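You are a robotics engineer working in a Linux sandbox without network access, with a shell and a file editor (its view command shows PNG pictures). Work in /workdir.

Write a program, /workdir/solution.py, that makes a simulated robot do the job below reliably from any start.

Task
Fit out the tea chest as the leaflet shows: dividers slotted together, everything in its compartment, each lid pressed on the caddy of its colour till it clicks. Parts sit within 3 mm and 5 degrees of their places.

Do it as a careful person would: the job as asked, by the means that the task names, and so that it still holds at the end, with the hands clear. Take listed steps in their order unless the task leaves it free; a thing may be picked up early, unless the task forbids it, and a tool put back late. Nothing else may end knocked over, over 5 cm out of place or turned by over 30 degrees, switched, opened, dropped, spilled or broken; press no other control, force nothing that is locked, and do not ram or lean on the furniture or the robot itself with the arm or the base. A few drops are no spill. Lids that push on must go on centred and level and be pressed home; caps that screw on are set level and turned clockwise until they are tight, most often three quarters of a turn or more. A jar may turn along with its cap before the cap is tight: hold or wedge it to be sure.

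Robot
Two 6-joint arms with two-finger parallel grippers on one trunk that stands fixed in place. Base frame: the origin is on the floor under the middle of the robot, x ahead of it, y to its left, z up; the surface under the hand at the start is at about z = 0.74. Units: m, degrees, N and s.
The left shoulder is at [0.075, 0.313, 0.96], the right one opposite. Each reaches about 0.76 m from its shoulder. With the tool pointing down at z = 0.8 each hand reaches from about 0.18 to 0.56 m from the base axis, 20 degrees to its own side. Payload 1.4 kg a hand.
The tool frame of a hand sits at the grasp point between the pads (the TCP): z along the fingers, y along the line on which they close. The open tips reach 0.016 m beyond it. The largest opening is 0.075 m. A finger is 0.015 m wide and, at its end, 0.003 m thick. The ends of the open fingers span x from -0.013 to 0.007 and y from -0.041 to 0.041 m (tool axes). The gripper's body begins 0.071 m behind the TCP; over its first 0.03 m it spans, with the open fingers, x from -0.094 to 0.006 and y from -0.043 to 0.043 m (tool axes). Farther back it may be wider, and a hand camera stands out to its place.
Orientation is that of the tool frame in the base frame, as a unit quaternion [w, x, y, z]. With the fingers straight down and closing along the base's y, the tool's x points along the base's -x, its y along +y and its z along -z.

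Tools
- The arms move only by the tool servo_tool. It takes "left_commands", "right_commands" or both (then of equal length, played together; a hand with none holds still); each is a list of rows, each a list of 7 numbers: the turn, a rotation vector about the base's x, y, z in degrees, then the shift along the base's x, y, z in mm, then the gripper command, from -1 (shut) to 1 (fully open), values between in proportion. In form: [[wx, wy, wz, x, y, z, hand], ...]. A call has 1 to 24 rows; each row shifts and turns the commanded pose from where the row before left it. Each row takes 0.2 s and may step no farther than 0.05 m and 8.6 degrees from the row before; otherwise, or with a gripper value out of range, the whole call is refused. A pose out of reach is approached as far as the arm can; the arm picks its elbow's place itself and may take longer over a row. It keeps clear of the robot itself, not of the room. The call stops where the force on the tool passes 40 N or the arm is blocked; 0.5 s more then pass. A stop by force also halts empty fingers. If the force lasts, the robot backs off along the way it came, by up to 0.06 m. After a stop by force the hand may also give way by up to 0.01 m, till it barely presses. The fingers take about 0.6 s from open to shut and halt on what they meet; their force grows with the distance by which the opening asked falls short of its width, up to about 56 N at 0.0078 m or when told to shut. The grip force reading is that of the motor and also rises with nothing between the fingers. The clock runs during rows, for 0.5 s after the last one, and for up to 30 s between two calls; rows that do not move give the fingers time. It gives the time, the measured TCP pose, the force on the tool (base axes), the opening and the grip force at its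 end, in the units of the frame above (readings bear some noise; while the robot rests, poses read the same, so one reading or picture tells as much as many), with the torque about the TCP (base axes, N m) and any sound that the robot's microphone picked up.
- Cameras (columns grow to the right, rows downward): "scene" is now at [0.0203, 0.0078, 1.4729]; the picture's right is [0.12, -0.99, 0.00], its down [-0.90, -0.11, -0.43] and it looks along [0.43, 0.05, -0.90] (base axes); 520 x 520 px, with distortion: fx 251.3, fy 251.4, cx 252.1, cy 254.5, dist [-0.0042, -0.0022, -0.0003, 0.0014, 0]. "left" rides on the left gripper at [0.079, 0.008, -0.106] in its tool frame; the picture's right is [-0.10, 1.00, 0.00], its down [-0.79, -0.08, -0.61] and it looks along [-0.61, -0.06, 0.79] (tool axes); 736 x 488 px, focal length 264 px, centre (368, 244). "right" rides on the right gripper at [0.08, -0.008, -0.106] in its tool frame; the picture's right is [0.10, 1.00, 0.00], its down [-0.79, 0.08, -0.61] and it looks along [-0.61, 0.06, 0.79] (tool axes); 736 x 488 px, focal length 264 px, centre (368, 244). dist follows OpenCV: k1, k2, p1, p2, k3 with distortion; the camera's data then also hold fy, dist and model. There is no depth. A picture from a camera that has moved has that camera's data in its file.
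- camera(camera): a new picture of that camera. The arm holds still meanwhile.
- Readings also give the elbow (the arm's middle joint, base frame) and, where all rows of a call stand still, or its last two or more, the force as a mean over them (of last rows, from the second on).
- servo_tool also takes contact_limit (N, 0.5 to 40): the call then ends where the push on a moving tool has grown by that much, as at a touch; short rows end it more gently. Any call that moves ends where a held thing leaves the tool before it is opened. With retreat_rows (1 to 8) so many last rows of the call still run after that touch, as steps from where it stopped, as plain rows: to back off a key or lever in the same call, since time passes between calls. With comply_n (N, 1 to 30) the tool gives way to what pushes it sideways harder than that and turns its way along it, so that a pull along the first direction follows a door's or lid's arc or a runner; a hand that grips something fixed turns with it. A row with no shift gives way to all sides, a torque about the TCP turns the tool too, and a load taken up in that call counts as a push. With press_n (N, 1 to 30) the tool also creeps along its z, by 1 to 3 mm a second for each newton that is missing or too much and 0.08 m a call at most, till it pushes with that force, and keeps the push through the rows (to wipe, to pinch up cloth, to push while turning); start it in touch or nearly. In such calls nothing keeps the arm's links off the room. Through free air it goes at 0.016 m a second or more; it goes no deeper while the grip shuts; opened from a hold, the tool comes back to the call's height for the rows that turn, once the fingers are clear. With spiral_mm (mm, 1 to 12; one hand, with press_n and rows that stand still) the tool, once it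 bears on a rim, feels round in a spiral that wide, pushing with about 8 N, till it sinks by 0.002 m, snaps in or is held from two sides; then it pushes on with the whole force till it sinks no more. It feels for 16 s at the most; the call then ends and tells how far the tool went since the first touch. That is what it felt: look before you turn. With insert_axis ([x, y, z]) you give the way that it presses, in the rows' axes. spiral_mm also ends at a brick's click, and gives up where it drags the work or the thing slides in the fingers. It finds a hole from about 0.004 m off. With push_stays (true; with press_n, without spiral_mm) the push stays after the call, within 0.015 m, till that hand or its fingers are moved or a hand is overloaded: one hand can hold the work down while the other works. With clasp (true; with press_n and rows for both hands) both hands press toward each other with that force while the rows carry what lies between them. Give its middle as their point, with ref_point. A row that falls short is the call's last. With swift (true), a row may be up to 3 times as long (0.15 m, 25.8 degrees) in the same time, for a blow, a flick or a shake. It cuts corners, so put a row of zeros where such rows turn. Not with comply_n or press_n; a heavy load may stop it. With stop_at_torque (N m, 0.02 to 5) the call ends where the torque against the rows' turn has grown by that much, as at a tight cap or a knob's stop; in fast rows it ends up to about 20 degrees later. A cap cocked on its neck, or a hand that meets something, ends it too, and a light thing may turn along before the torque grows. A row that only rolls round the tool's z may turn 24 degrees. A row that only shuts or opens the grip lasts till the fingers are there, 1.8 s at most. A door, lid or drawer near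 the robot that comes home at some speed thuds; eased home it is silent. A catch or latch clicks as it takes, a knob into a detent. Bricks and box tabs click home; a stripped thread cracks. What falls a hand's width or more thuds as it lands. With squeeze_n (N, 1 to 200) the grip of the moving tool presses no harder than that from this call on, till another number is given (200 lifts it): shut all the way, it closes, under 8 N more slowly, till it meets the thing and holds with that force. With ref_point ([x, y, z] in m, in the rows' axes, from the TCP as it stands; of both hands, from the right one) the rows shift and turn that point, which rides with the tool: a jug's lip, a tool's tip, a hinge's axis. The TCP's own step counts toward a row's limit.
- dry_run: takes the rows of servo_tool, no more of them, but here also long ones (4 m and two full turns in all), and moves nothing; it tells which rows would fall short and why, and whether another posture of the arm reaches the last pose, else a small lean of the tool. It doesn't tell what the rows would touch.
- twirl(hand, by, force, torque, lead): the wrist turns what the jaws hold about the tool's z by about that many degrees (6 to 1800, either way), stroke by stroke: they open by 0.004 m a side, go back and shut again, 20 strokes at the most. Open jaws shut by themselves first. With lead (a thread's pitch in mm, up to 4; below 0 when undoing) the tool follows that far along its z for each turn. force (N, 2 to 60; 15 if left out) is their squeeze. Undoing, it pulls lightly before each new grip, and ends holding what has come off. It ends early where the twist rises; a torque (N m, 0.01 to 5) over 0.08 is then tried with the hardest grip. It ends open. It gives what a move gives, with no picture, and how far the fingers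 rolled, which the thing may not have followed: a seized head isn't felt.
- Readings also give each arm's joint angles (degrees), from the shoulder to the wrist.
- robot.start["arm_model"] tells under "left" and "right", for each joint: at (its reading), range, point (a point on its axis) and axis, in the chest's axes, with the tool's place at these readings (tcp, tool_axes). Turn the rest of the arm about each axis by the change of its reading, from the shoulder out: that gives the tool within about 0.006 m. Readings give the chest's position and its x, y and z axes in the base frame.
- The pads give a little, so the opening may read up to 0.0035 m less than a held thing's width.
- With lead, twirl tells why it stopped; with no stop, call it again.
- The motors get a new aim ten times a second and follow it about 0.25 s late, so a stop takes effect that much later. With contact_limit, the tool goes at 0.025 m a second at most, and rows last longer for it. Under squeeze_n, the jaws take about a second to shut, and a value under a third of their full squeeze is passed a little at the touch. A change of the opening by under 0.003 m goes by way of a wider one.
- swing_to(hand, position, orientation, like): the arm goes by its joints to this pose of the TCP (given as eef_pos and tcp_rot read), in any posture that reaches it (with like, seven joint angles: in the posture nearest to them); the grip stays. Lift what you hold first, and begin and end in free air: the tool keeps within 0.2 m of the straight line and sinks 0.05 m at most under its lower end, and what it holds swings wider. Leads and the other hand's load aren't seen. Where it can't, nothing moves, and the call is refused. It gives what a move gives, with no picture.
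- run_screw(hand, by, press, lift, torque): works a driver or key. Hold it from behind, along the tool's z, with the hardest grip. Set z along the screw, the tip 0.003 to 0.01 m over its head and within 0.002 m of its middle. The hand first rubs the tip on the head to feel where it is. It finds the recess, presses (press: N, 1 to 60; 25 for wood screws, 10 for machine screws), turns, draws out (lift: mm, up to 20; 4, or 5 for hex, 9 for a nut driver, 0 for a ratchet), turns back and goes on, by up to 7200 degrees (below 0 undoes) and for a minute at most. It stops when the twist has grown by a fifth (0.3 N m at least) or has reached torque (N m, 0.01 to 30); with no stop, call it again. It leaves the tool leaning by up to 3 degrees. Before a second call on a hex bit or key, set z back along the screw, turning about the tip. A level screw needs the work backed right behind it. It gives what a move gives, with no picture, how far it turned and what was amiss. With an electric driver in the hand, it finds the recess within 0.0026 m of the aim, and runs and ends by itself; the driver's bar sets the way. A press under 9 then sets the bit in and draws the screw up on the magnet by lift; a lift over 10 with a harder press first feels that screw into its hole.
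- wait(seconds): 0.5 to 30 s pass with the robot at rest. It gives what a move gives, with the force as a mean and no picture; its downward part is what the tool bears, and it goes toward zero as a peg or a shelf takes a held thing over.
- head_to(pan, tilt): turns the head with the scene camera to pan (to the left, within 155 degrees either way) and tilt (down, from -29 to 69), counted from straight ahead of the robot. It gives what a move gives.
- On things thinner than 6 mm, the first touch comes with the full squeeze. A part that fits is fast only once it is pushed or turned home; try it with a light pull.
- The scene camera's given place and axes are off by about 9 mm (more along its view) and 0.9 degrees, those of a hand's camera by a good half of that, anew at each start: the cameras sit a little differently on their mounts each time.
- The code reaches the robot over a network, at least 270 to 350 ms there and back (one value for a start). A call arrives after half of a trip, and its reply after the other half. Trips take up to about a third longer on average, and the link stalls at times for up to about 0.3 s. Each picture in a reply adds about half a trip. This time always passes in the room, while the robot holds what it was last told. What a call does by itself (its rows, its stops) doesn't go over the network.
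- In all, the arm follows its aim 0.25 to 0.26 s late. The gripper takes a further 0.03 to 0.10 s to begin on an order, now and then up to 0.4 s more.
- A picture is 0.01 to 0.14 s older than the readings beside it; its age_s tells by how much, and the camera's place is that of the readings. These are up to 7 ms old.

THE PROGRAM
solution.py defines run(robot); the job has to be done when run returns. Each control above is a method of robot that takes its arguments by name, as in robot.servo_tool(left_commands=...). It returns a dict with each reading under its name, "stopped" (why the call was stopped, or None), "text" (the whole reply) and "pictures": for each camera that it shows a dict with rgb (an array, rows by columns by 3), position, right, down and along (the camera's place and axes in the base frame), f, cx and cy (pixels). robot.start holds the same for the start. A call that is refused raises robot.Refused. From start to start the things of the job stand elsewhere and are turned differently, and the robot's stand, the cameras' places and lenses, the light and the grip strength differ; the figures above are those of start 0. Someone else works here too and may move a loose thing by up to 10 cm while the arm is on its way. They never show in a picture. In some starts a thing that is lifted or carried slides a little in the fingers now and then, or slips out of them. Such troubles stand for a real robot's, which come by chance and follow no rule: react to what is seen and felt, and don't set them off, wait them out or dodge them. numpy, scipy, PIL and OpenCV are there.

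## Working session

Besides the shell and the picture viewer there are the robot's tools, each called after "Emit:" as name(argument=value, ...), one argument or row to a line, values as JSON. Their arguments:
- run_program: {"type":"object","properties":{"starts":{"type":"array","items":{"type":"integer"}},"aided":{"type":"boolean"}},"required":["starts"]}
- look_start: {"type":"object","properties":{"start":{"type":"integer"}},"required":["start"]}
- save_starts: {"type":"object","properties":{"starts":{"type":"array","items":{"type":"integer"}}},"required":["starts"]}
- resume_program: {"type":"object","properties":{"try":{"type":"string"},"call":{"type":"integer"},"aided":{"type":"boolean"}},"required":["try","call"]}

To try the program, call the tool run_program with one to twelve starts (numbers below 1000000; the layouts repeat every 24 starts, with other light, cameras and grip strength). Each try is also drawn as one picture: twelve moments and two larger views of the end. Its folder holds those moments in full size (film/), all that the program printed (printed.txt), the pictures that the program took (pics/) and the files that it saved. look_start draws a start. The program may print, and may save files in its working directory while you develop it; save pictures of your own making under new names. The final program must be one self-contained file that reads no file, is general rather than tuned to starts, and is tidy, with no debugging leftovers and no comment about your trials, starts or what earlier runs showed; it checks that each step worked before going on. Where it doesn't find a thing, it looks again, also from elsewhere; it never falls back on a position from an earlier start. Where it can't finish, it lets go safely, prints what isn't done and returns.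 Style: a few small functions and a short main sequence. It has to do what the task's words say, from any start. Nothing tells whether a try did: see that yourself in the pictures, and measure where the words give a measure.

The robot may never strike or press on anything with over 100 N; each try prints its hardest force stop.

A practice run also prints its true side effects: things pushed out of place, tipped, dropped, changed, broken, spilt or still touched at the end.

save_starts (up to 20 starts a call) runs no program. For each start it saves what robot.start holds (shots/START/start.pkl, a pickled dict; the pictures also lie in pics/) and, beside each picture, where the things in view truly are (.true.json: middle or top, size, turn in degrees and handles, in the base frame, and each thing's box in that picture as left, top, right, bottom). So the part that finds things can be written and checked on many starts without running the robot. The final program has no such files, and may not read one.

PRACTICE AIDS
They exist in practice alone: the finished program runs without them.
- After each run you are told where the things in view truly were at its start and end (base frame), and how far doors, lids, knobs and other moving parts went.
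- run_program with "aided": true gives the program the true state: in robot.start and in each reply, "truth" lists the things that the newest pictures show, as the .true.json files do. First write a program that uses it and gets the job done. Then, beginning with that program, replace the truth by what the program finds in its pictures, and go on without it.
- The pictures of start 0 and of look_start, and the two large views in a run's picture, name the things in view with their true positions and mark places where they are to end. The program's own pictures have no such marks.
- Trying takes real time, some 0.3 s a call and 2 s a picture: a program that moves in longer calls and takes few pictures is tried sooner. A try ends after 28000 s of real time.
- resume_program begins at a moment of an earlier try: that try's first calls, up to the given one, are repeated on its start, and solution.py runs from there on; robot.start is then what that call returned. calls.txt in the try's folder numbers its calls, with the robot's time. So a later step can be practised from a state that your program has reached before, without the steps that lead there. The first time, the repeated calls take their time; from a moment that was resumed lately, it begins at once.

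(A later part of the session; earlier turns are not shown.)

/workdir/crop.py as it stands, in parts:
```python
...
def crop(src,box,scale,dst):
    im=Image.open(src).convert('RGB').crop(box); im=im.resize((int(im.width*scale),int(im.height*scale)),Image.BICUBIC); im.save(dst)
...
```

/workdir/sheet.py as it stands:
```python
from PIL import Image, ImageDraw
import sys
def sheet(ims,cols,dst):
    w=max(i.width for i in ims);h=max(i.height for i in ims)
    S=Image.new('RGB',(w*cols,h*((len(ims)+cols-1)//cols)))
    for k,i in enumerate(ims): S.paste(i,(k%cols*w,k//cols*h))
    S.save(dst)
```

View /workdir/v/s0.png

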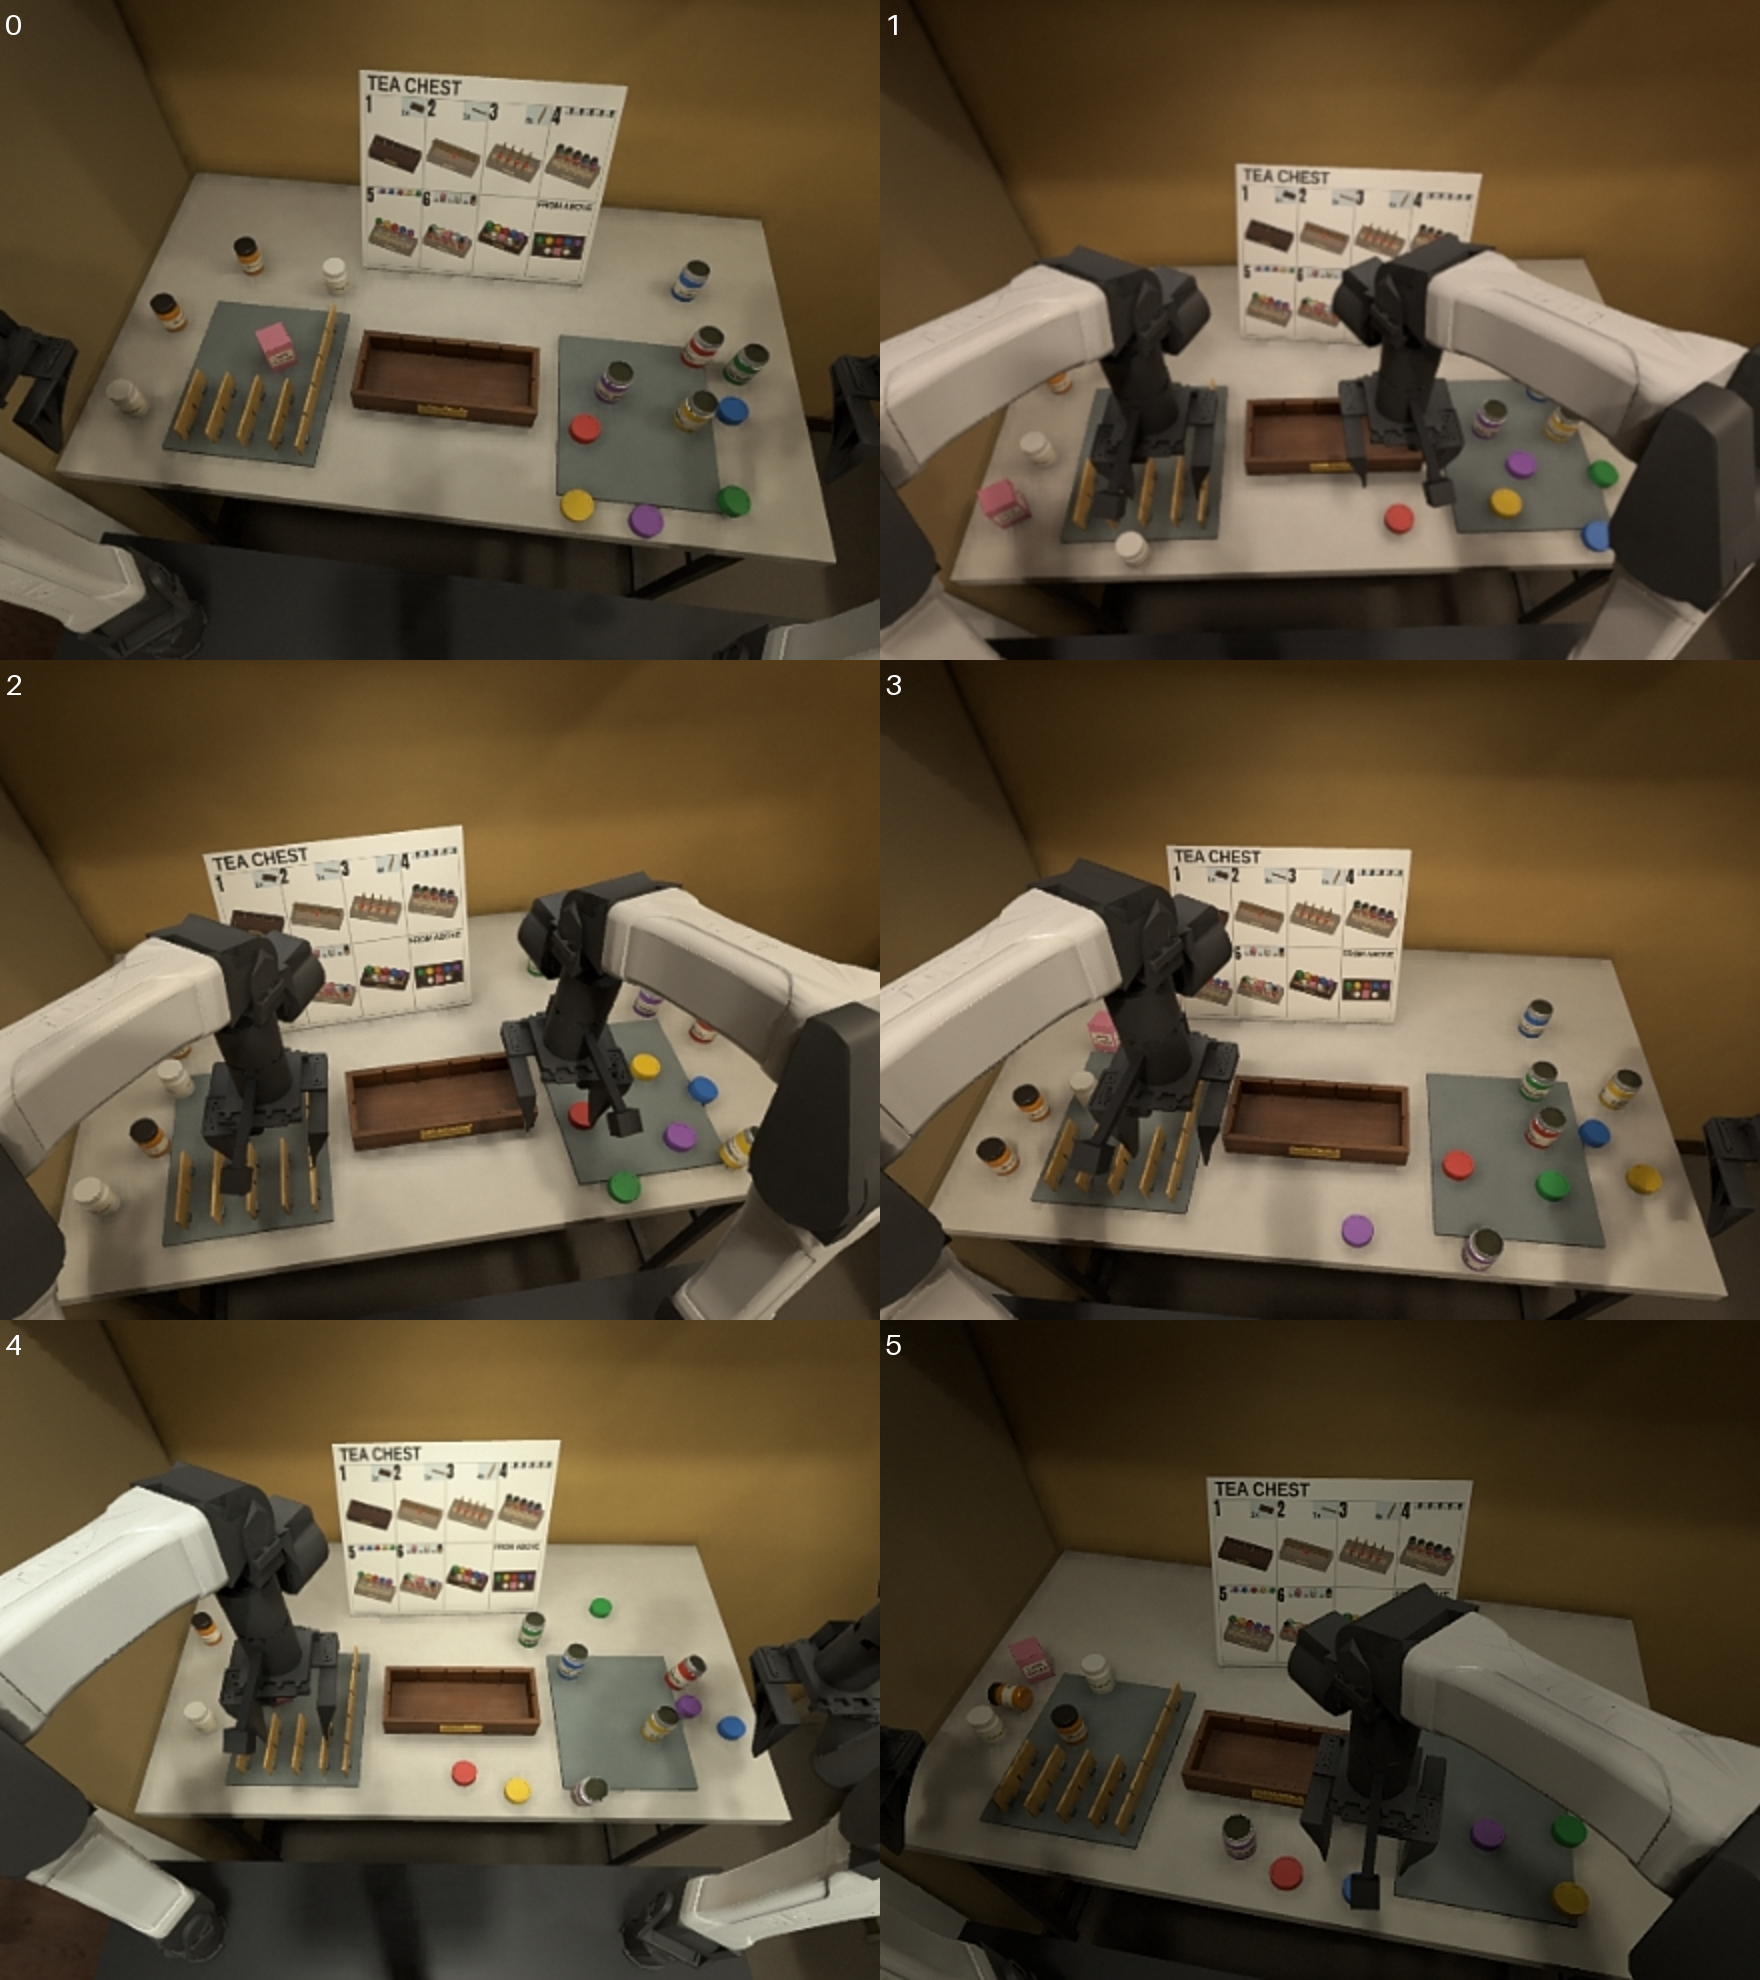

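View /workdir/v/s1.png

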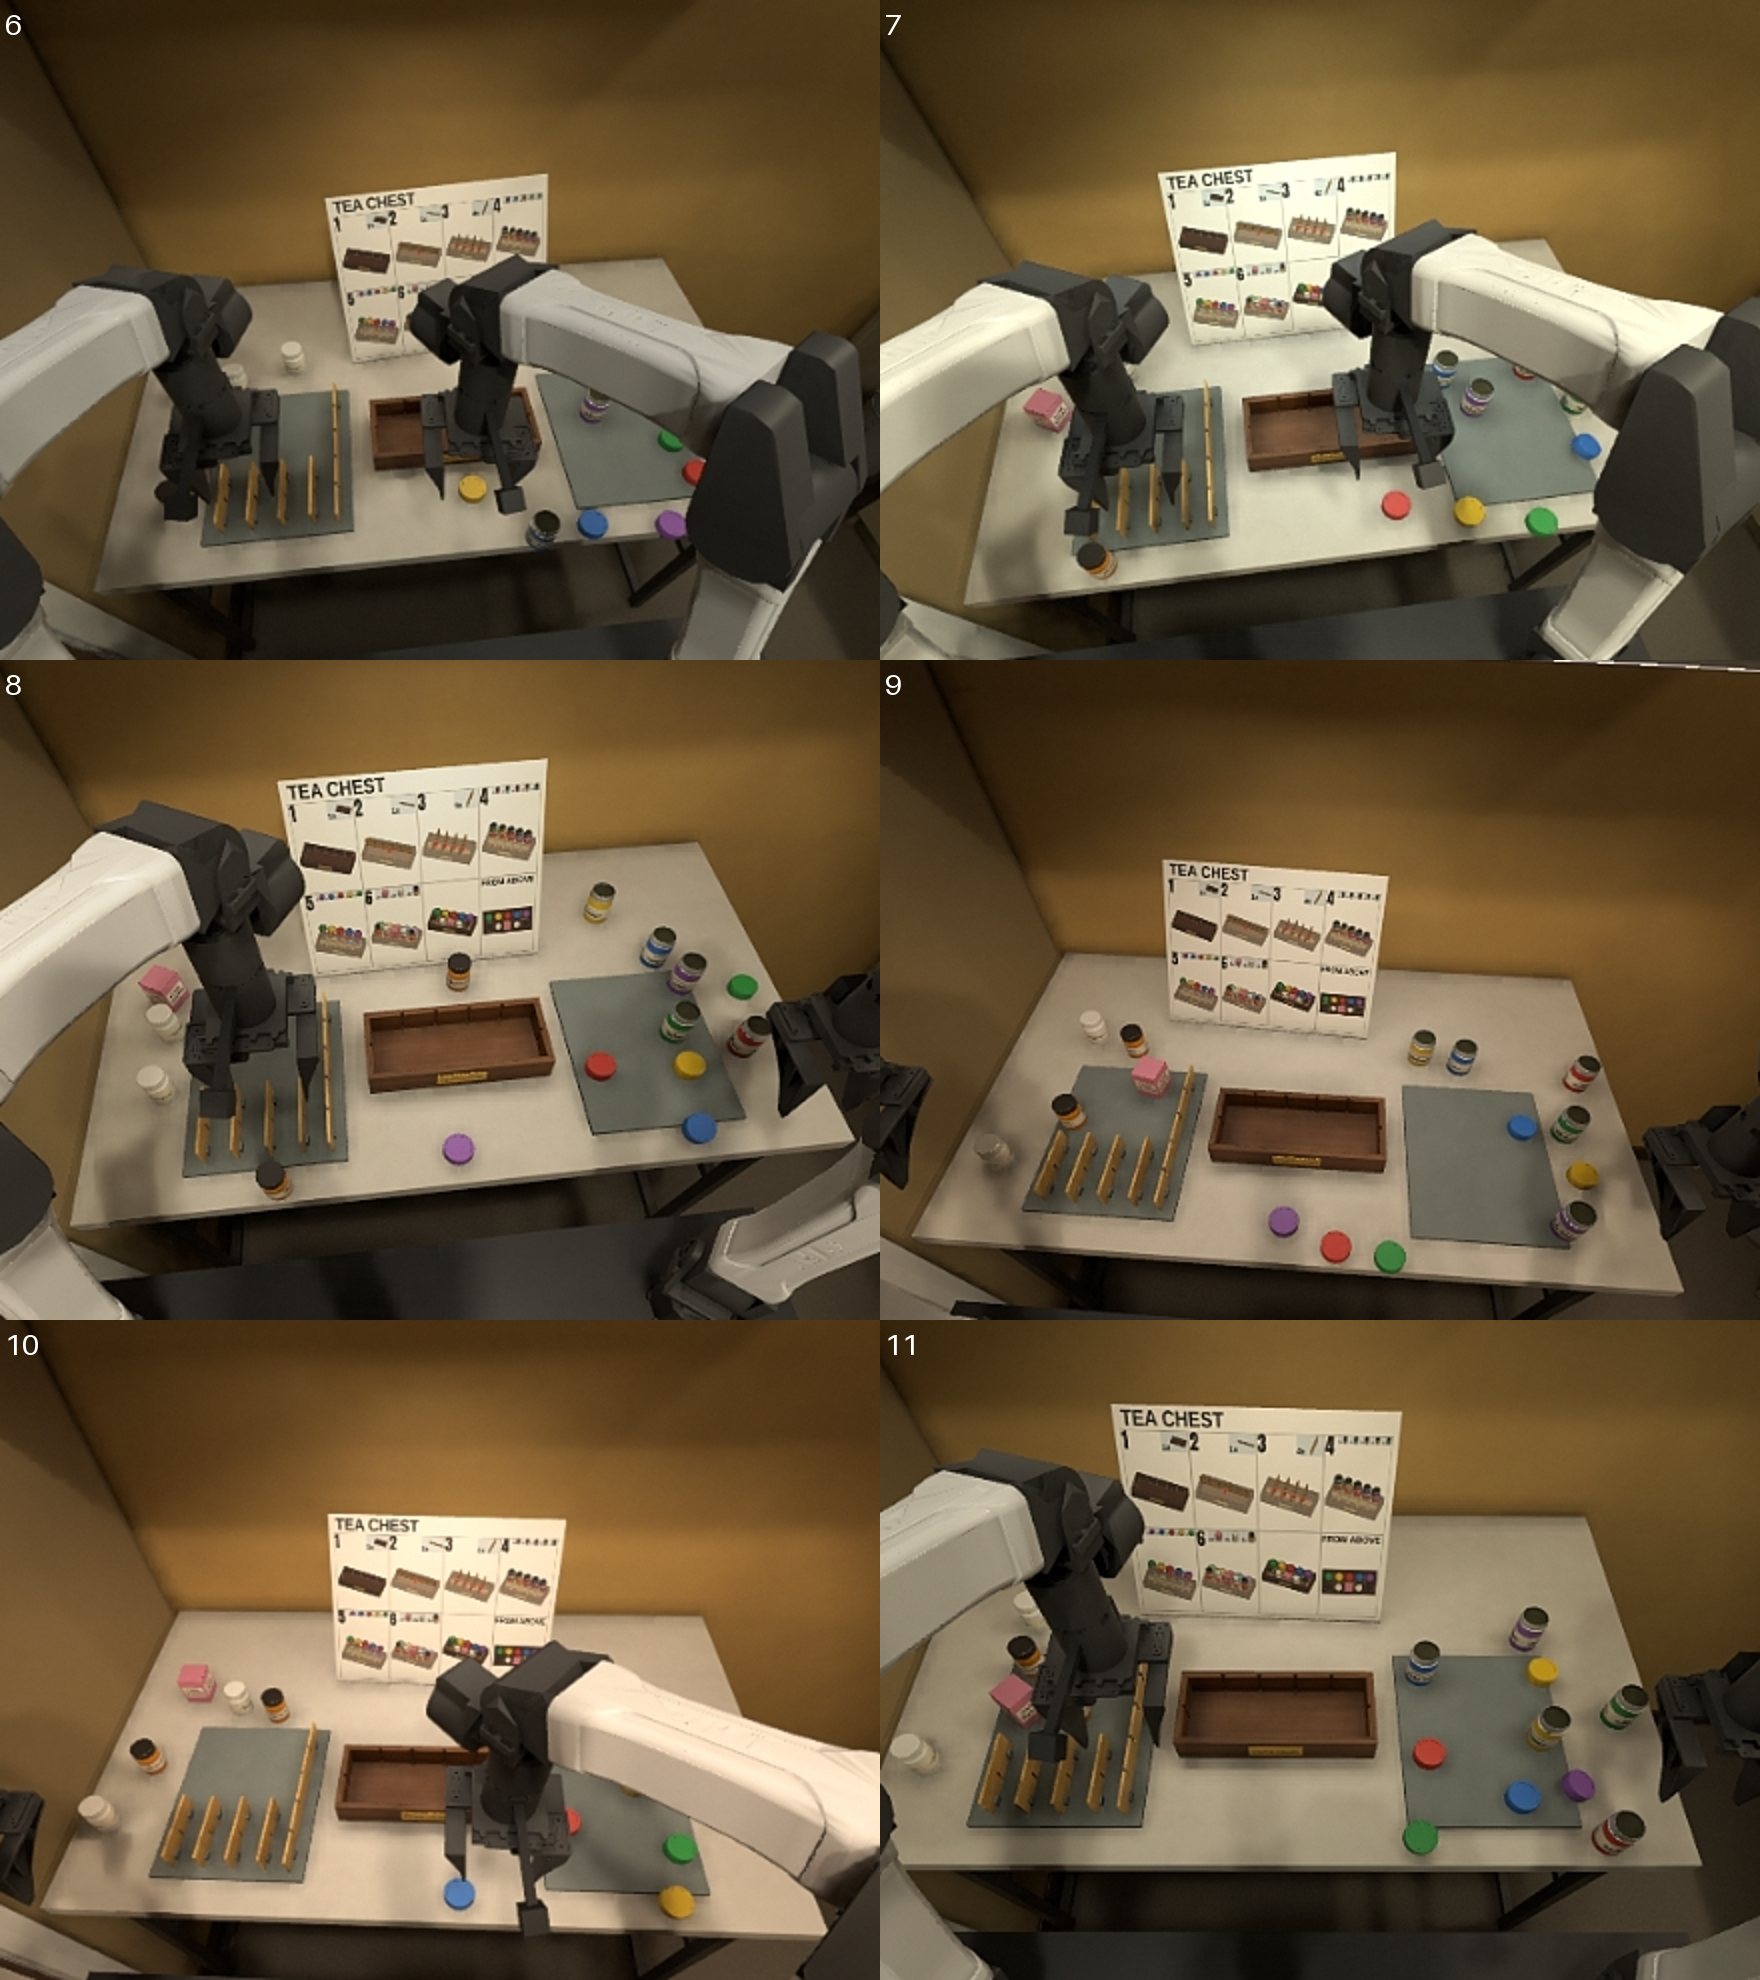

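```bash
cd /workdir; python3 -c "
import json,collections
names=collections.Counter()
for s in range(24):
    T={}
    for c in ['scene','left','right']:
        for t in json.load(open(f'shots/{s}/pics/000_{c}.true.json'))['things']:
            T[(t['name'],tuple(t['centre']))]=t
    out=[]
    for (n,c),t in T.items():
        names[(n,tuple(t['size']))]+=1
        if n=='short divider': continue
        ab=''.join(w[0] for w in n.split())
        out.append('%s(%d,%d,%d%s)'%(ab,c[0]*1000,c[1]*1000,c[2]*1000,(' T%d'%t['tilt'] if t['tilt'] else '')+(' y%d'%t['yaw'] if 'div' in n or 'chest' in n else '')))
    print(s,' '.join(out))
print(names)
"
```

```text
0 ld(488,246,767 y0) gtc(598,-463,770) ytc(489,-365,778) rtc(619,-389,778) btc(776,-388,770) ptc(528,-239,778) hj(736,432,769) cj(404,542,769) psc(528,323,777) cj(704,258,769) hj(585,536,769) gcl(352,-421,753 T13)
1 ld(488,146,767 y0) gtc(547,-567,770) ytc(518,-466,778) rtc(722,-531,770) btc(607,-457,778) ptc(528,-339,778) hj(655,443,769) cj(306,244,769) psc(391,463,769) cj(491,431,769) hj(705,340,761 T90) gcl(428,-517,754 T14)
2 ld(488,96,767 y0) gtc(813,-375,770) ytc(340,-569,776 T20) rtc(596,-628,770) btc(600,-347,778) ptc(675,-549,770) hj(507,347,769) cj(613,313,777) psc(531,198,777) cj(415,415,769) hj(707,327,769) gcl(315,-370,753 T11)
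3 ld(488,246,767 y0) gtc(614,-340,778) ytc(614,-481,770) rtc(518,-337,778) btc(773,-362,770) ptc(305,-218,770) hj(501,524,769) cj(530,432,777) psc(671,439,773 T10) hj(394,539,769) gcl(424,-341,756) ycl(452,-490,748)
4 ld(488,146,767 y0) gtc(691,-224,770) ytc(454,-443,778) rtc(577,-522,775 T16) btc(600,-297,778) ptc(314,-291,774 T14) hj(639,252,777) cj(614,352,777) psc(531,300,777) cj(462,433,769) hj(685,473,769) gcl(778,-393,748)
5 ld(488,346,767 y0) gtc(597,-282,778) ytc(617,-388,770) rtc(724,-317,770) btc(787,-172,770) ptc(368,172,770) hj(510,491,777) cj(625,489,777) psc(641,623,769) cj(489,627,769) hj(562,629,761 T90) gcl(476,-301,756)
6 ld(538,96,767 y0) gtc(716,-484,774 T12) ytc(530,-651,770) rtc(592,-543,778) btc(339,-231,770) ptc(578,-389,778) hj(465,367,769) cj(714,287,773 T14) psc(559,339,774 T13) cj(767,178,769) hj(721,392,769) gcl(498,-517,756)
7 ld(488,96,767 y0) gtc(514,-583,770) ytc(632,-620,770) rtc(600,-517,778) btc(600,-347,778) ptc(528,-389,778) hj(579,237,777) cj(736,349,769) psc(608,382,769) cj(695,255,769) hj(309,272,769) gcl(290,-433,748)
8 ld(488,96,767 y0) gtc(505,-491,778) ytc(804,-436,770) rtc(468,-602,770) btc(679,-513,770) ptc(606,-538,778) hj(662,-143,769) cj(606,364,769) psc(684,373,769) cj(485,364,769) hj(302,179,769) gcl(590,-650,748)
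9 ld(488,246,767 y0) gtc(556,-448,770) ytc(721,-195,770) rtc(678,-498,770) btc(703,-273,770) ptc(365,-403,778) hj(694,375,769) cj(422,541,769) psc(598,314,777) cj(725,465,769) hj(509,440,777) gcl(298,-122,748)
10 ld(488,246,767 y0) gtc(780,-297,770) ytc(528,-325,778) rtc(491,-460,770) btc(600,-197,778) ptc(654,-454,770) hj(681,331,769) cj(433,578,769) psc(736,501,769) cj(696,407,769) hj(553,537,769) gcl(405,-373,756)
11 ld(488,246,767 y0) gtc(523,-504,770) ytc(479,-373,778) rtc(315,-441,770) btc(600,-197,778) ptc(679,-384,770) hj(520,346,777) cj(714,449,769) psc(525,426,777) cj(436,561,769) hj(611,432,777) gcl(315,-172,753 T11)
12 ld(488,146,767 y0) gtc(670,-458,770) ytc(573,-558,770) rtc(785,-420,770) btc(600,-297,778) ptc(528,-339,778) hj(664,228,773 T14) cj(513,225,777) psc(418,413,769) cj(673,426,769) hj(511,344,777) gcl(322,-498,753 T12)
13 ld(488,146,767 y0) gtc(302,-438,770) ytc(667,-474,774 T12) rtc(532,-525,774 T14) btc(600,-297,778) ptc(528,-339,778) hj(679,266,769) cj(547,464,769) psc(636,401,773 T11) cj(380,442,769) gcl(448,-467,756) ycl(329,-84,748)
14 ld(488,246,767 y0) gtc(600,-282,778) ytc(406,-428,774 T13) rtc(660,-415,774 T14) btc(494,-446,770) ptc(528,-239,778) hj(510,523,761 T90) psc(725,448,769) cj(576,338,777) hj(286,333,769) gcl(605,-506,748) ycl(371,77,748)
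15 ld(488,96,767 y0) gtc(600,-432,778) ytc(521,-610,770) rtc(611,-552,778) btc(525,-513,778) ptc(775,-535,770) hj(718,272,769) cj(629,383,761 T90) psc(455,379,769) cj(384,414,769) hj(309,308,772 T13) gcl(400,-573,753 T12)
16 ld(488,246,767 y0) gtc(600,-282,778) ytc(658,-450,770) rtc(552,-403,778) btc(600,-197,778) ptc(381,-353,778) psc(689,325,769) cj(599,317,777) hj(430,540,769) gcl(467,-411,755 T18) ycl(363,76,748) rcl(448,-197,756)
17 ld(488,146,767 y0) gtc(607,-617,770) ytc(543,-497,778) rtc(614,-547,763 T90) btc(620,-420,778) ptc(523,-432,778) hj(562,343,777) cj(691,254,769) cj(517,469,769) hj(609,447,769) gcl(452,-498,756) ycl(376,-339,756)
18 ld(488,146,767 y0) gtc(534,-496,778) ytc(310,-355,770) rtc(653,-561,770) btc(679,-456,770) ptc(352,-527,774 T13) hj(726,180,769) cj(724,344,769) psc(492,455,769) cj(580,246,777) gcl(448,-467,756) ycl(360,-168,748)
19 ld(538,96,767 y0) gtc(414,-577,774 T13) ytc(706,-607,770) rtc(797,-386,770) btc(520,-641,770) ptc(368,-460,775 T17) hj(671,285,777) cj(732,183,769) psc(568,201,777) cj(540,398,769) hj(728,391,769) gcl(511,-540,756)
20 ld(538,196,767 y0) gtc(366,-355,775 T15) ytc(432,-453,778) rtc(681,-431,778) btc(760,-324,770) ptc(578,-289,778) hj(581,274,777) cj(772,296,769) psc(454,483,769) cj(630,499,769) hj(732,438,769) gcl(567,-394,756)
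21 ld(488,246,767 y0) gtc(301,-322,770) ytc(558,-362,778) rtc(450,-473,770) btc(664,-359,774 T12) ptc(602,-466,770) hj(528,317,777) cj(403,558,769) cj(701,445,769) hj(515,465,777) gcl(448,-367,756) ycl(376,-239,756)
22 ld(488,346,767 y0) gtc(705,-251,770) ytc(467,-245,778) rtc(531,-377,770) btc(597,-97,778) ptc(609,-370,770) hj(480,632,769) cj(712,561,769) psc(661,419,774 T10) cj(370,178,769) hj(371,635,769) gcl(381,-240,756)
23 ld(488,146,767 y0) gtc(395,-522,775 T17) ytc(496,-487,778) rtc(600,-467,778) btc(316,-487,775 T15) ptc(586,-574,770) hj(634,350,777) cj(495,452,769) psc(626,239,777) cj(517,355,777) hj(734,269,769) gcl(759,-405,748)
Counter({('short divider', (0.115, 0.004, 0.038)): 96, ('honey jar', (0.042, 0.042, 0.058)): 45, ('creamer jar', (0.042, 0.042, 0.058)): 45, ('long divider', (0.283, 0.004, 0.038)): 24, ('green tea caddy', (0.046, 0.046, 0.06)): 24, ('yellow tea caddy', (0.046, 0.046, 0.06)): 24, ('red tea caddy', (0.046, 0.046, 0.06)): 24, ('blue tea caddy', (0.046, 0.046, 0.06)): 24, ('purple tea caddy', (0.046, 0.046, 0.06)): 24, ('green caddy lid', (0.049, 0.049, 0.016)): 24, ('pink sugar carton', (0.047, 0.047, 0.058)): 22, ('yellow caddy lid', (0.049, 0.049, 0.016)): 7, ('red caddy lid', (0.049, 0.049, 0.016)): 1})
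```

```bash
cd /workdir; cat > solution.py <<'E'
import numpy as np, time, os, pickle
from scipy.spatial.transform import Rotation as Rot
def R_of(q): return Rot.from_quat([q[1],q[2],q[3],q[0]]).as_matrix()
DOWN=np.diag([-1.,1,-1])
def Rz(a): return Rot.from_euler('z',a,degrees=True).as_matrix()
def Ry(a): return Rot.from_euler('y',a,degrees=True).as_matrix()
def run(robot):
    st={'r':robot.start}
    print(os.getcwd(), os.path.exists('/workdir/shots'), os.cpu_count(), [m for m in dir(robot) if not m.startswith('_')])
    print(robot.start['truth'])
    cmd={h:(np.array(robot.start[h+'_eef_pos']),R_of(robot.start[h+'_tcp_rot'])) for h in('left','right')}
    def go(h,p,R,g=1):
        p0,R0=cmd[h]; d=(np.array(p)-p0)*1000; w=Rot.from_matrix(R@R0.T).as_rotvec(degrees=True)
        n=int(max(np.linalg.norm(d)/30,np.linalg.norm(w)/7))+1
        t=time.time()
        r=robot.servo_tool(**{h+'_commands':[[*map(float,w/n),*map(float,d/n),g]]*n})
        cmd[h]=(np.array(p),R)
        print(h,'err',np.round((np.array(r[h+'_eef_pos'])-p)*1000,1),np.round(Rot.from_matrix(R_of(r[h+'_tcp_rot'])@R.T).as_rotvec(degrees=True),1),r['clock'],r['stopped'],list(r.get('pictures',{})),'real %.1f'%(time.time()-t),r[h+'_joint angles'],r[h+'_force'])
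        st['r']=r
        return r
    def pic(c):
        t=time.time(); r=robot.camera(camera=c); print('pic',c,r.get('clock'),'real %.1f'%(time.time()-t)); return r
    r=go('left',[0.40,0.35,0.90],DOWN); print(r['text']); print(r.keys())
    r=pic('left'); print(r['text']); print(r.keys())
    go('left',[0.41,0.338,0.82],DOWN); pic('left')
    go('left',[0.41,0.338,0.82],DOWN); go('left',[0.41,0.338,0.82],DOWN)
    go('left',[0.45,0.30,0.86],Rz(-90)@DOWN); pic('left')
    go('left',[0.45,0.38,0.82],Rz(-90)@DOWN); pic('left')
    go('left',[0.45,0.15,0.9],Rz(-90)@DOWN); pic('left')
    go('left',[0.51,0.10,0.83],Rz(-90)@DOWN); pic('left')
    go('left',[0.51,0.05,0.83],DOWN); pic('left')
    go('left',[0.51,0.05,0.90],DOWN); pic('left')
    go('left',[0.62,0.03,0.86],Ry(-40)@DOWN); pic('left')
    go('left',[0.68,-0.03,0.84],Ry(-30)@DOWN); pic('left')
    print(robot.dry_run(left_commands=[[0,0,0,300,0,0,1]])['text'])
    pic('scene')
E
```

```text
(no output)
```

Emit:
run_program(
  starts=[0],
  aided=true,
)

```text
start 0: the program ran to its end; ended at 27 s after 24 calls; force stops 0; side effects: none; picture: runs/004_start0/film.png
truly, at the start (base frame, m): long divider middle [0.488, 0.246, 0.767], turned 0.0 degrees; short divider middle [0.408, 0.288, 0.767], turned 0.0 degrees; short divider middle [0.408, 0.338, 0.767], turned 0.0 degrees; short divider middle [0.408, 0.388, 0.767], turned 0.0 degrees; short divider middle [0.408, 0.438, 0.767], turned 0.0 degrees; green tea caddy middle [0.598, -0.463, 0.77], turned -98.0 degrees; yellow tea caddy middle [0.489, -0.365, 0.778], turned -10.0 degrees; red tea caddy middle [0.619, -0.389, 0.778], turned -2.0 degrees; blue tea caddy middle [0.776, -0.388, 0.77], turned -66.0 degrees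; purple tea caddy middle [0.528, -0.239, 0.778], turned -90.0 degrees; honey jar middle [0.736, 0.432, 0.769], turned -40.0 degrees; creamer jar middle [0.404, 0.542, 0.769], turned -80.0 degrees; pink sugar carton middle [0.528, 0.323, 0.777], turned -145.0 degrees; creamer jar middle [0.704, 0.258, 0.769], turned -47.0 degrees; honey jar middle [0.585, 0.536, 0.769], turned 177.0 degrees; green caddy lid middle [0.352, -0.421, 0.753], turned -90.0 degrees
truly, at the end (base frame, m): long divider middle [0.488, 0.246, 0.767], turned 0.0 degrees; short divider middle [0.408, 0.338, 0.767], turned 0.0 degrees; short divider middle [0.408, 0.388, 0.767], turned 0.0 degrees; short divider middle [0.408, 0.438, 0.767], turned 0.0 degrees; green tea caddy middle [0.598, -0.463, 0.77], turned -98.0 degrees; yellow tea caddy middle [0.489, -0.365, 0.778], turned -10.0 degrees; red tea caddy middle [0.619, -0.389, 0.778], turned -2.0 degrees; blue tea caddy middle [0.776, -0.388, 0.77], turned -66.0 degrees; purple tea caddy middle [0.528, -0.239, 0.778], turned -90.0 degrees; honey jar middle [0.736, 0.432, 0.769], turned -40.0 degrees; creamer jar middle [0.404, 0.542, 0.769], turned -80.0 degrees; pink sugar carton middle [0.528, 0.323, 0.777], turned -145.0 degrees; creamer jar middle [0.704, 0.258, 0.769], turned -47.0 degrees; honey jar middle [0.585, 0.536, 0.769], turned 177.0 degrees; green caddy lid middle [0.352, -0.421, 0.753], turned -90.0 degrees; yellow caddy lid middle [0.315, -0.185, 0.753], turned -131.0 degrees
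ft joints allow a turn about the tool's z of: [110.0, -130.0]
chest position: [-0.0, 0.0002, 0.9601]
chest axes: [[1.0, -0.0001, 0.0], [0.0001, 1.0, 0.0], [0.0, 0.0, 1.0]]
head pan, tilt: [6.7, 64.6]
dict_keys(['stopped', 'text', 'clock', 'left_eef_pos', 'left_tcp_rot', 'left_force', 'left_wrist_torque', 'left_grip_width', 'left_grasp_force', 'left_joint angles', 'left_elbow', 'right_eef_pos', 'right_tcp_rot', 'right_force', 'right_wrist_torque', 'right_grip_width', 'right_grasp_force', 'right_joint angles', 'right_elbow', "left joints allow a turn about the tool's z of", 'chest position', 'chest axes', 'head pan, tilt', 'truth', 'pictures'])
pic left None real 2.0
taken
dict_keys(['stopped', 'text', 'taken', 'truth', 'pictures'])
left err [1.  1.1 3.4] [ 0.  -0.3  0. ] 4.4 None [] real 1.9 [-5.6, 34.7, 0.0, 95.7, 49.3, 90.0, -5.6] [-5.3, -0.5, 1.7]
pic left None real 1.8
left err [0.8 1.  3.6] [ 0.  -0.2  0. ] 5.9 None [] real 1.3 [-5.6, 34.7, 0.0, 95.7, 49.4, 90.0, -5.6] [0.1, 0.4, 0.2]
left err [0.8 1.  3.6] [ 0.  -0.2  0. ] 6.9 None [] real 1.8 [-5.6, 34.7, 0.0, 95.7, 49.4, 90.0, -5.6] [-0.5, 0.2, 1.4]
left err [ 1.3  2.2 -3.3] [-0.2 -0.2  0.6] 10.4 None [] real 4.0 [6.0, 31.2, 0.0, 93.1, 55.4, 89.8, -83.4] [3.2, -1.0, -0.7]
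pic left None real 2.0
left err [2.7 1.7 2.1] [ 0.1 -0.2  0.2] 12.3 None [] real 2.0 [-5.5, 34.5, 0.0, 96.5, 48.8, 90.0, -95.3] [2.4, -0.4, 1.7]
pic left None real 2.9
left err [ 0.1  3.4 -1.5] [-0.6 -0.2  0.1] 15.5 None [] real 3.3 [25.9, 37.8, 0.0, 72.6, 69.1, 89.5, -64.1] [-9.4, 5.0, -1.6]
pic left None real 1.8
left err [1.9 0.7 0. ] [-0.6 -0.1  0.1] 17.6 None [] real 2.0 [28.1, 65.3, 0.0, 38.4, 76.0, 89.5, -61.8] [-11.7, 6.8, -0.2]
pic left None real 2.3
left err [ 0.3 41.4  1.5] [ -0.2  -0.9 -74.2] 19.6 None [] real 1.9 [28.4, 74.2, 0.0, 20.3, 84.8, 89.7, -45.8] [-6.7, 3.9, 0.2]
pic left None real 2.1
left err [  1.   41.3 -60.6] [ -0.1  -1.4 -74. ] 21.1 None [] real 1.3 [28.3, 74.7, 0.0, 17.5, 86.7, 89.7, -45.6] [1.0, 0.9, 0.2]
pic left None real 1.7
left err [ -5.9  43.8 -62.8] [ 47.2   0.2 -56.9] 23.6 None [] real 2.6 [30.4, 61.5, 0.0, 63.7, 19.1, 108.6, -49.7] [-9.3, 5.7, 2.5]
pic left None real 2.3
left err [-36.7  79.2 -46. ] [ 40.6  -5.7 -62. ] 25.3 None [] real 1.9 [30.7, 82.8, 0.0, 19.9, 44.6, 107.5, -48.7] [2.5, -0.8, -1.2]
pic left None real 1.9
left hand would fall short: row 1 (row 1: the arm is stretched; short by 0.298 m and 0.0 degrees; no clear posture reaches the last pose from here)
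pic scene None real 2.2
```

```bash
cd /workdir; d=runs/004_start0; ls $d $d/pics $d/film; head -c 600 $d/printed.txt; echo; sed -n 3,30p $d/printed.txt | cut -c1-250; head -8 $d/calls.txt | cut -c1-200; python3 -c "
from sheet import *
import glob
f=sorted(glob.glob('$d/pics/*left.png')); print(f)
sheet([Image.open(x) for x in f[1:9]],2,'v/a.png')"
```

```text
runs/004_start0:
calls.txt
film
film.png
pics
printed.txt
solution.py

runs/004_start0/film:
00_0s.png
01_6s.png
02_6s.png
03_12s.png
04_12s.png
05_18s.png
06_18s.png
07_24s.png
08_24s.png
09_27s.png
10_27s.png
11_27s.png

runs/004_start0/pics:
000_left.json
000_left.png
000_right.json
000_right.png
000_scene.json
000_scene.png
002_left.json
002_left.png
004_left.json
004_left.png
009_left.json
009_left.png
012_left.json
012_left.png
014_left.json
014_left.png
017_left.json
017_left.png
019_left.json
019_left.png
021_left.json
021_left.png
024_left.json
024_left.png
026_left.json
026_left.png
028_scene.json
028_scene.png
/workdir/runs/004_start0 True 2 ['Refused', 'start']
[{'name': 'long divider', 'centre': [0.488, 0.246, 0.767], 'size': [0.283, 0.004, 0.038], 'yaw': 0.0, 'tilt': 0, 'foot_top_z': [0.748, 0.786]}, {'name': 'short divider', 'centre': [0.408, 0.288, 0.767], 'size': [0.115, 0.004, 0.038], 'yaw': 0.0, 'tilt': 0, 'foot_top_z': [0.748, 0.786]}, {'name': 'short divider', 'centre': [0.408, 0.338, 0.767], 'size': [0.115, 0.004, 0.038], 'yaw': 0.0, 'tilt': 0, 'foot_top_z': [0.748, 0.786]}, {'name': 'short divider', 'centre': [0.408, 0.388, 0.767], 'size': [0.115, 0.004, 0.038], 'yaw': 0.0, 'tilt': 0, 'f
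left err [-1.5  1.1  1.3] [-0.1  0.1  0.1] 2.5 None [] real 3.0 [-7.6, 27.0, 0.0, 89.0, 64.1, 89.9, -7.5] [-2.6, -0.5, -2.6]
clock: 2.5
left_eef_pos: [0.3985, 0.3511, 0.9013]
left_tcp_rot: [-0.001, -0.001, 1.0, -0.001]
left_force: [-2.6, -0.5, -2.6]
left_wrist_torque: [0.09, 0.09, 0.07]
left_grip_width: 0.0753
left_grasp_force: 0.2
left_joint angles: [-7.6, 27.0, 0.0, 89.0, 64.1, 89.9, -7.5]
left_elbow: [0.1977, 0.3138, 1.1936]
right_eef_pos: [0.2816, -0.4301, 0.9938]
right_tcp_rot: [-0.004, 0.0, 1.0, -0.006]
right_force: [0.4, 0.5, -0.2]
right_wrist_torque: [0.02, 0.01, 0.0]
right_grip_width: 0.075
right_grasp_force: 0.0
right_joint angles: [-25.6, 5.3, 0.0, 96.0, 78.8, 90.9, -25.6]
right_elbow: [0.0993, -0.3178, 1.2198]
left joints allow a turn about the tool's z of: [110.0, -130.0]
chest position: [-0.0, 0.0002, 0.9601]
chest axes: [[1.0, -0.0001, 0.0], [0.0001, 1.0, 0.0], [0.0, 0.0, 1.0]]
head pan, tilt: [6.7, 64.6]
dict_keys(['stopped', 'text', 'clock', 'left_eef_pos', 'left_tcp_rot', 'left_force', 'left_wrist_torque', 'left_grip_width', 'left_grasp_force', 'left_joint angles', 'left_elbow', 'right_eef_pos', 'right_tcp_rot', 'right_force', 'right_wrist_torque',
pic left None real 2.0
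taken
dict_keys(['stopped', 'text', 'taken', 'truth', 'pictures'])
left err [1.  1.1 3.4] [ 0.  -0.3  0. ] 4.4 None [] real 1.9 [-5.6, 34.7, 0.0, 95.7, 49.3, 90.0, -5.6] [-5.3, -0.5, 1.7]
pic left None real 1.8
1 2.5 s servo_tool
2 2.8 s camera
3 4.4 s servo_tool
4 4.7 s camera
5 5.9 s servo_tool
6 6.9 s servo_tool
7 10.4 s servo_tool
8 10.7 s camera
['runs/004_start0/pics/000_left.png', 'runs/004_start0/pics/002_left.png', 'runs/004_start0/pics/004_left.png', 'runs/004_start0/pics/009_left.png', 'runs/004_start0/pics/012_left.png', 'runs/004_start0/pics/014_left.png', 'runs/004_start0/pics/017_left.png', 'runs/004_start0/pics/019_left.png', 'runs/004_start0/pics/021_left.png', 'runs/004_start0/pics/024_left.png', 'runs/004_start0/pics/026_left.png']
```

View /workdir/v/a.png

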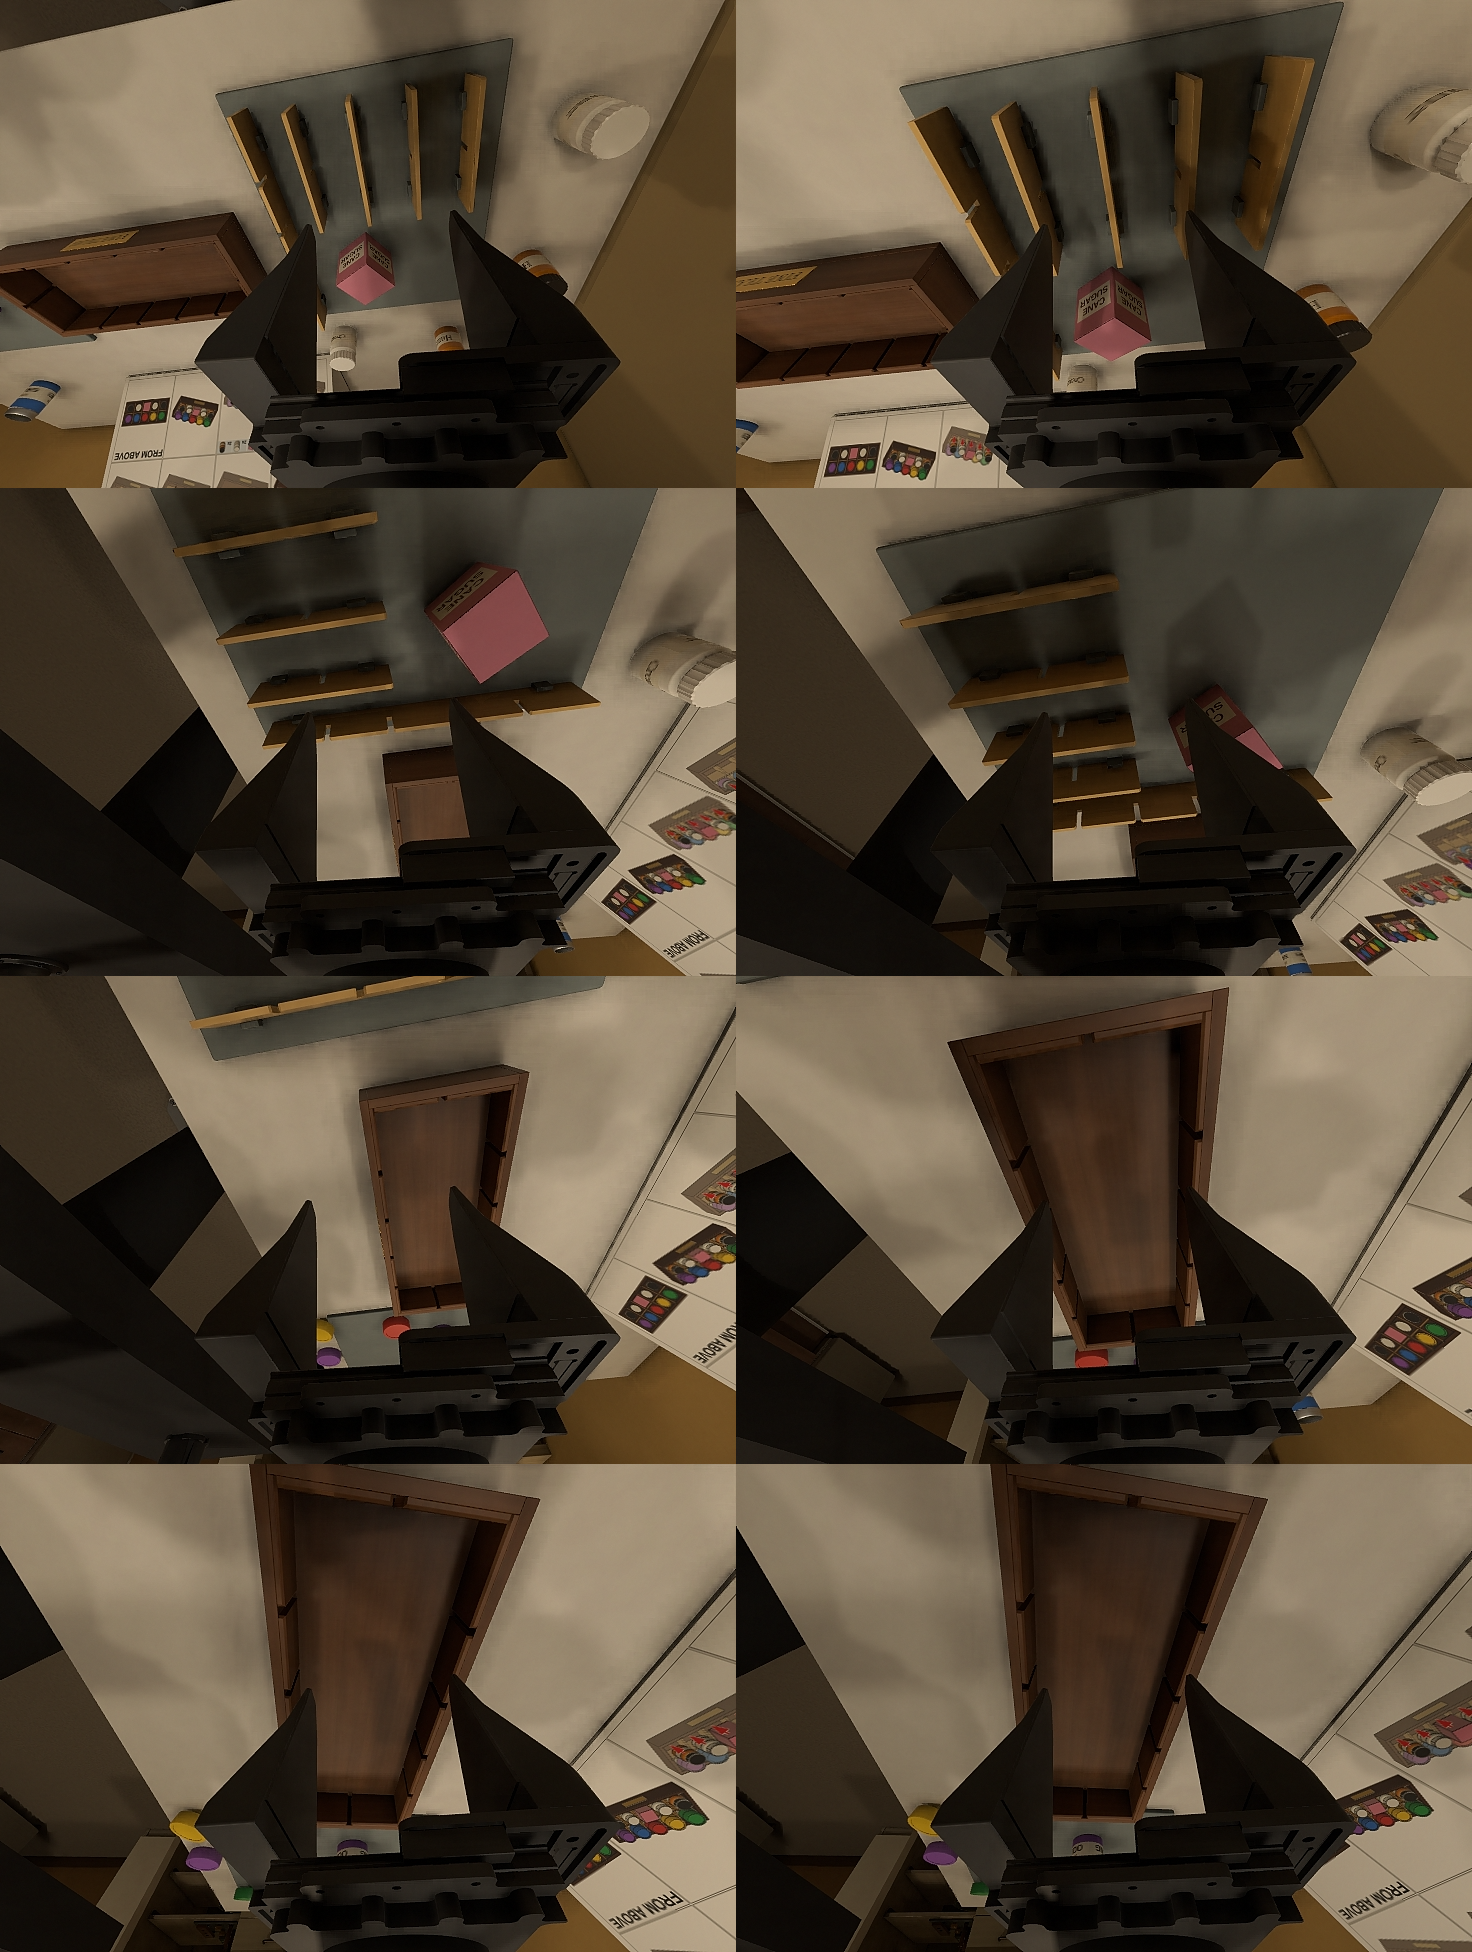

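```bash
cd /workdir; d=runs/004_start0/pics; python3 -c "
from sheet import *
import numpy as np
def g(f,box,s):
    im=Image.open(f).convert('RGB').crop(box); a=(np.array(im)/255.)**0.6*255
    return Image.fromarray(a.astype('uint8')).resize((int(im.width*s),int(im.height*s)),Image.BICUBIC)
sheet([g('$d/017_left.png',(200,0,500,200),3),g('$d/012_left.png',(150,70,450,270),3),g('$d/017_left.png',(260,200,560,400),3),g('$d/009_left.png',(230,140,530,340),3)],2,'v/a.png')"
```

```text
(no output)
```

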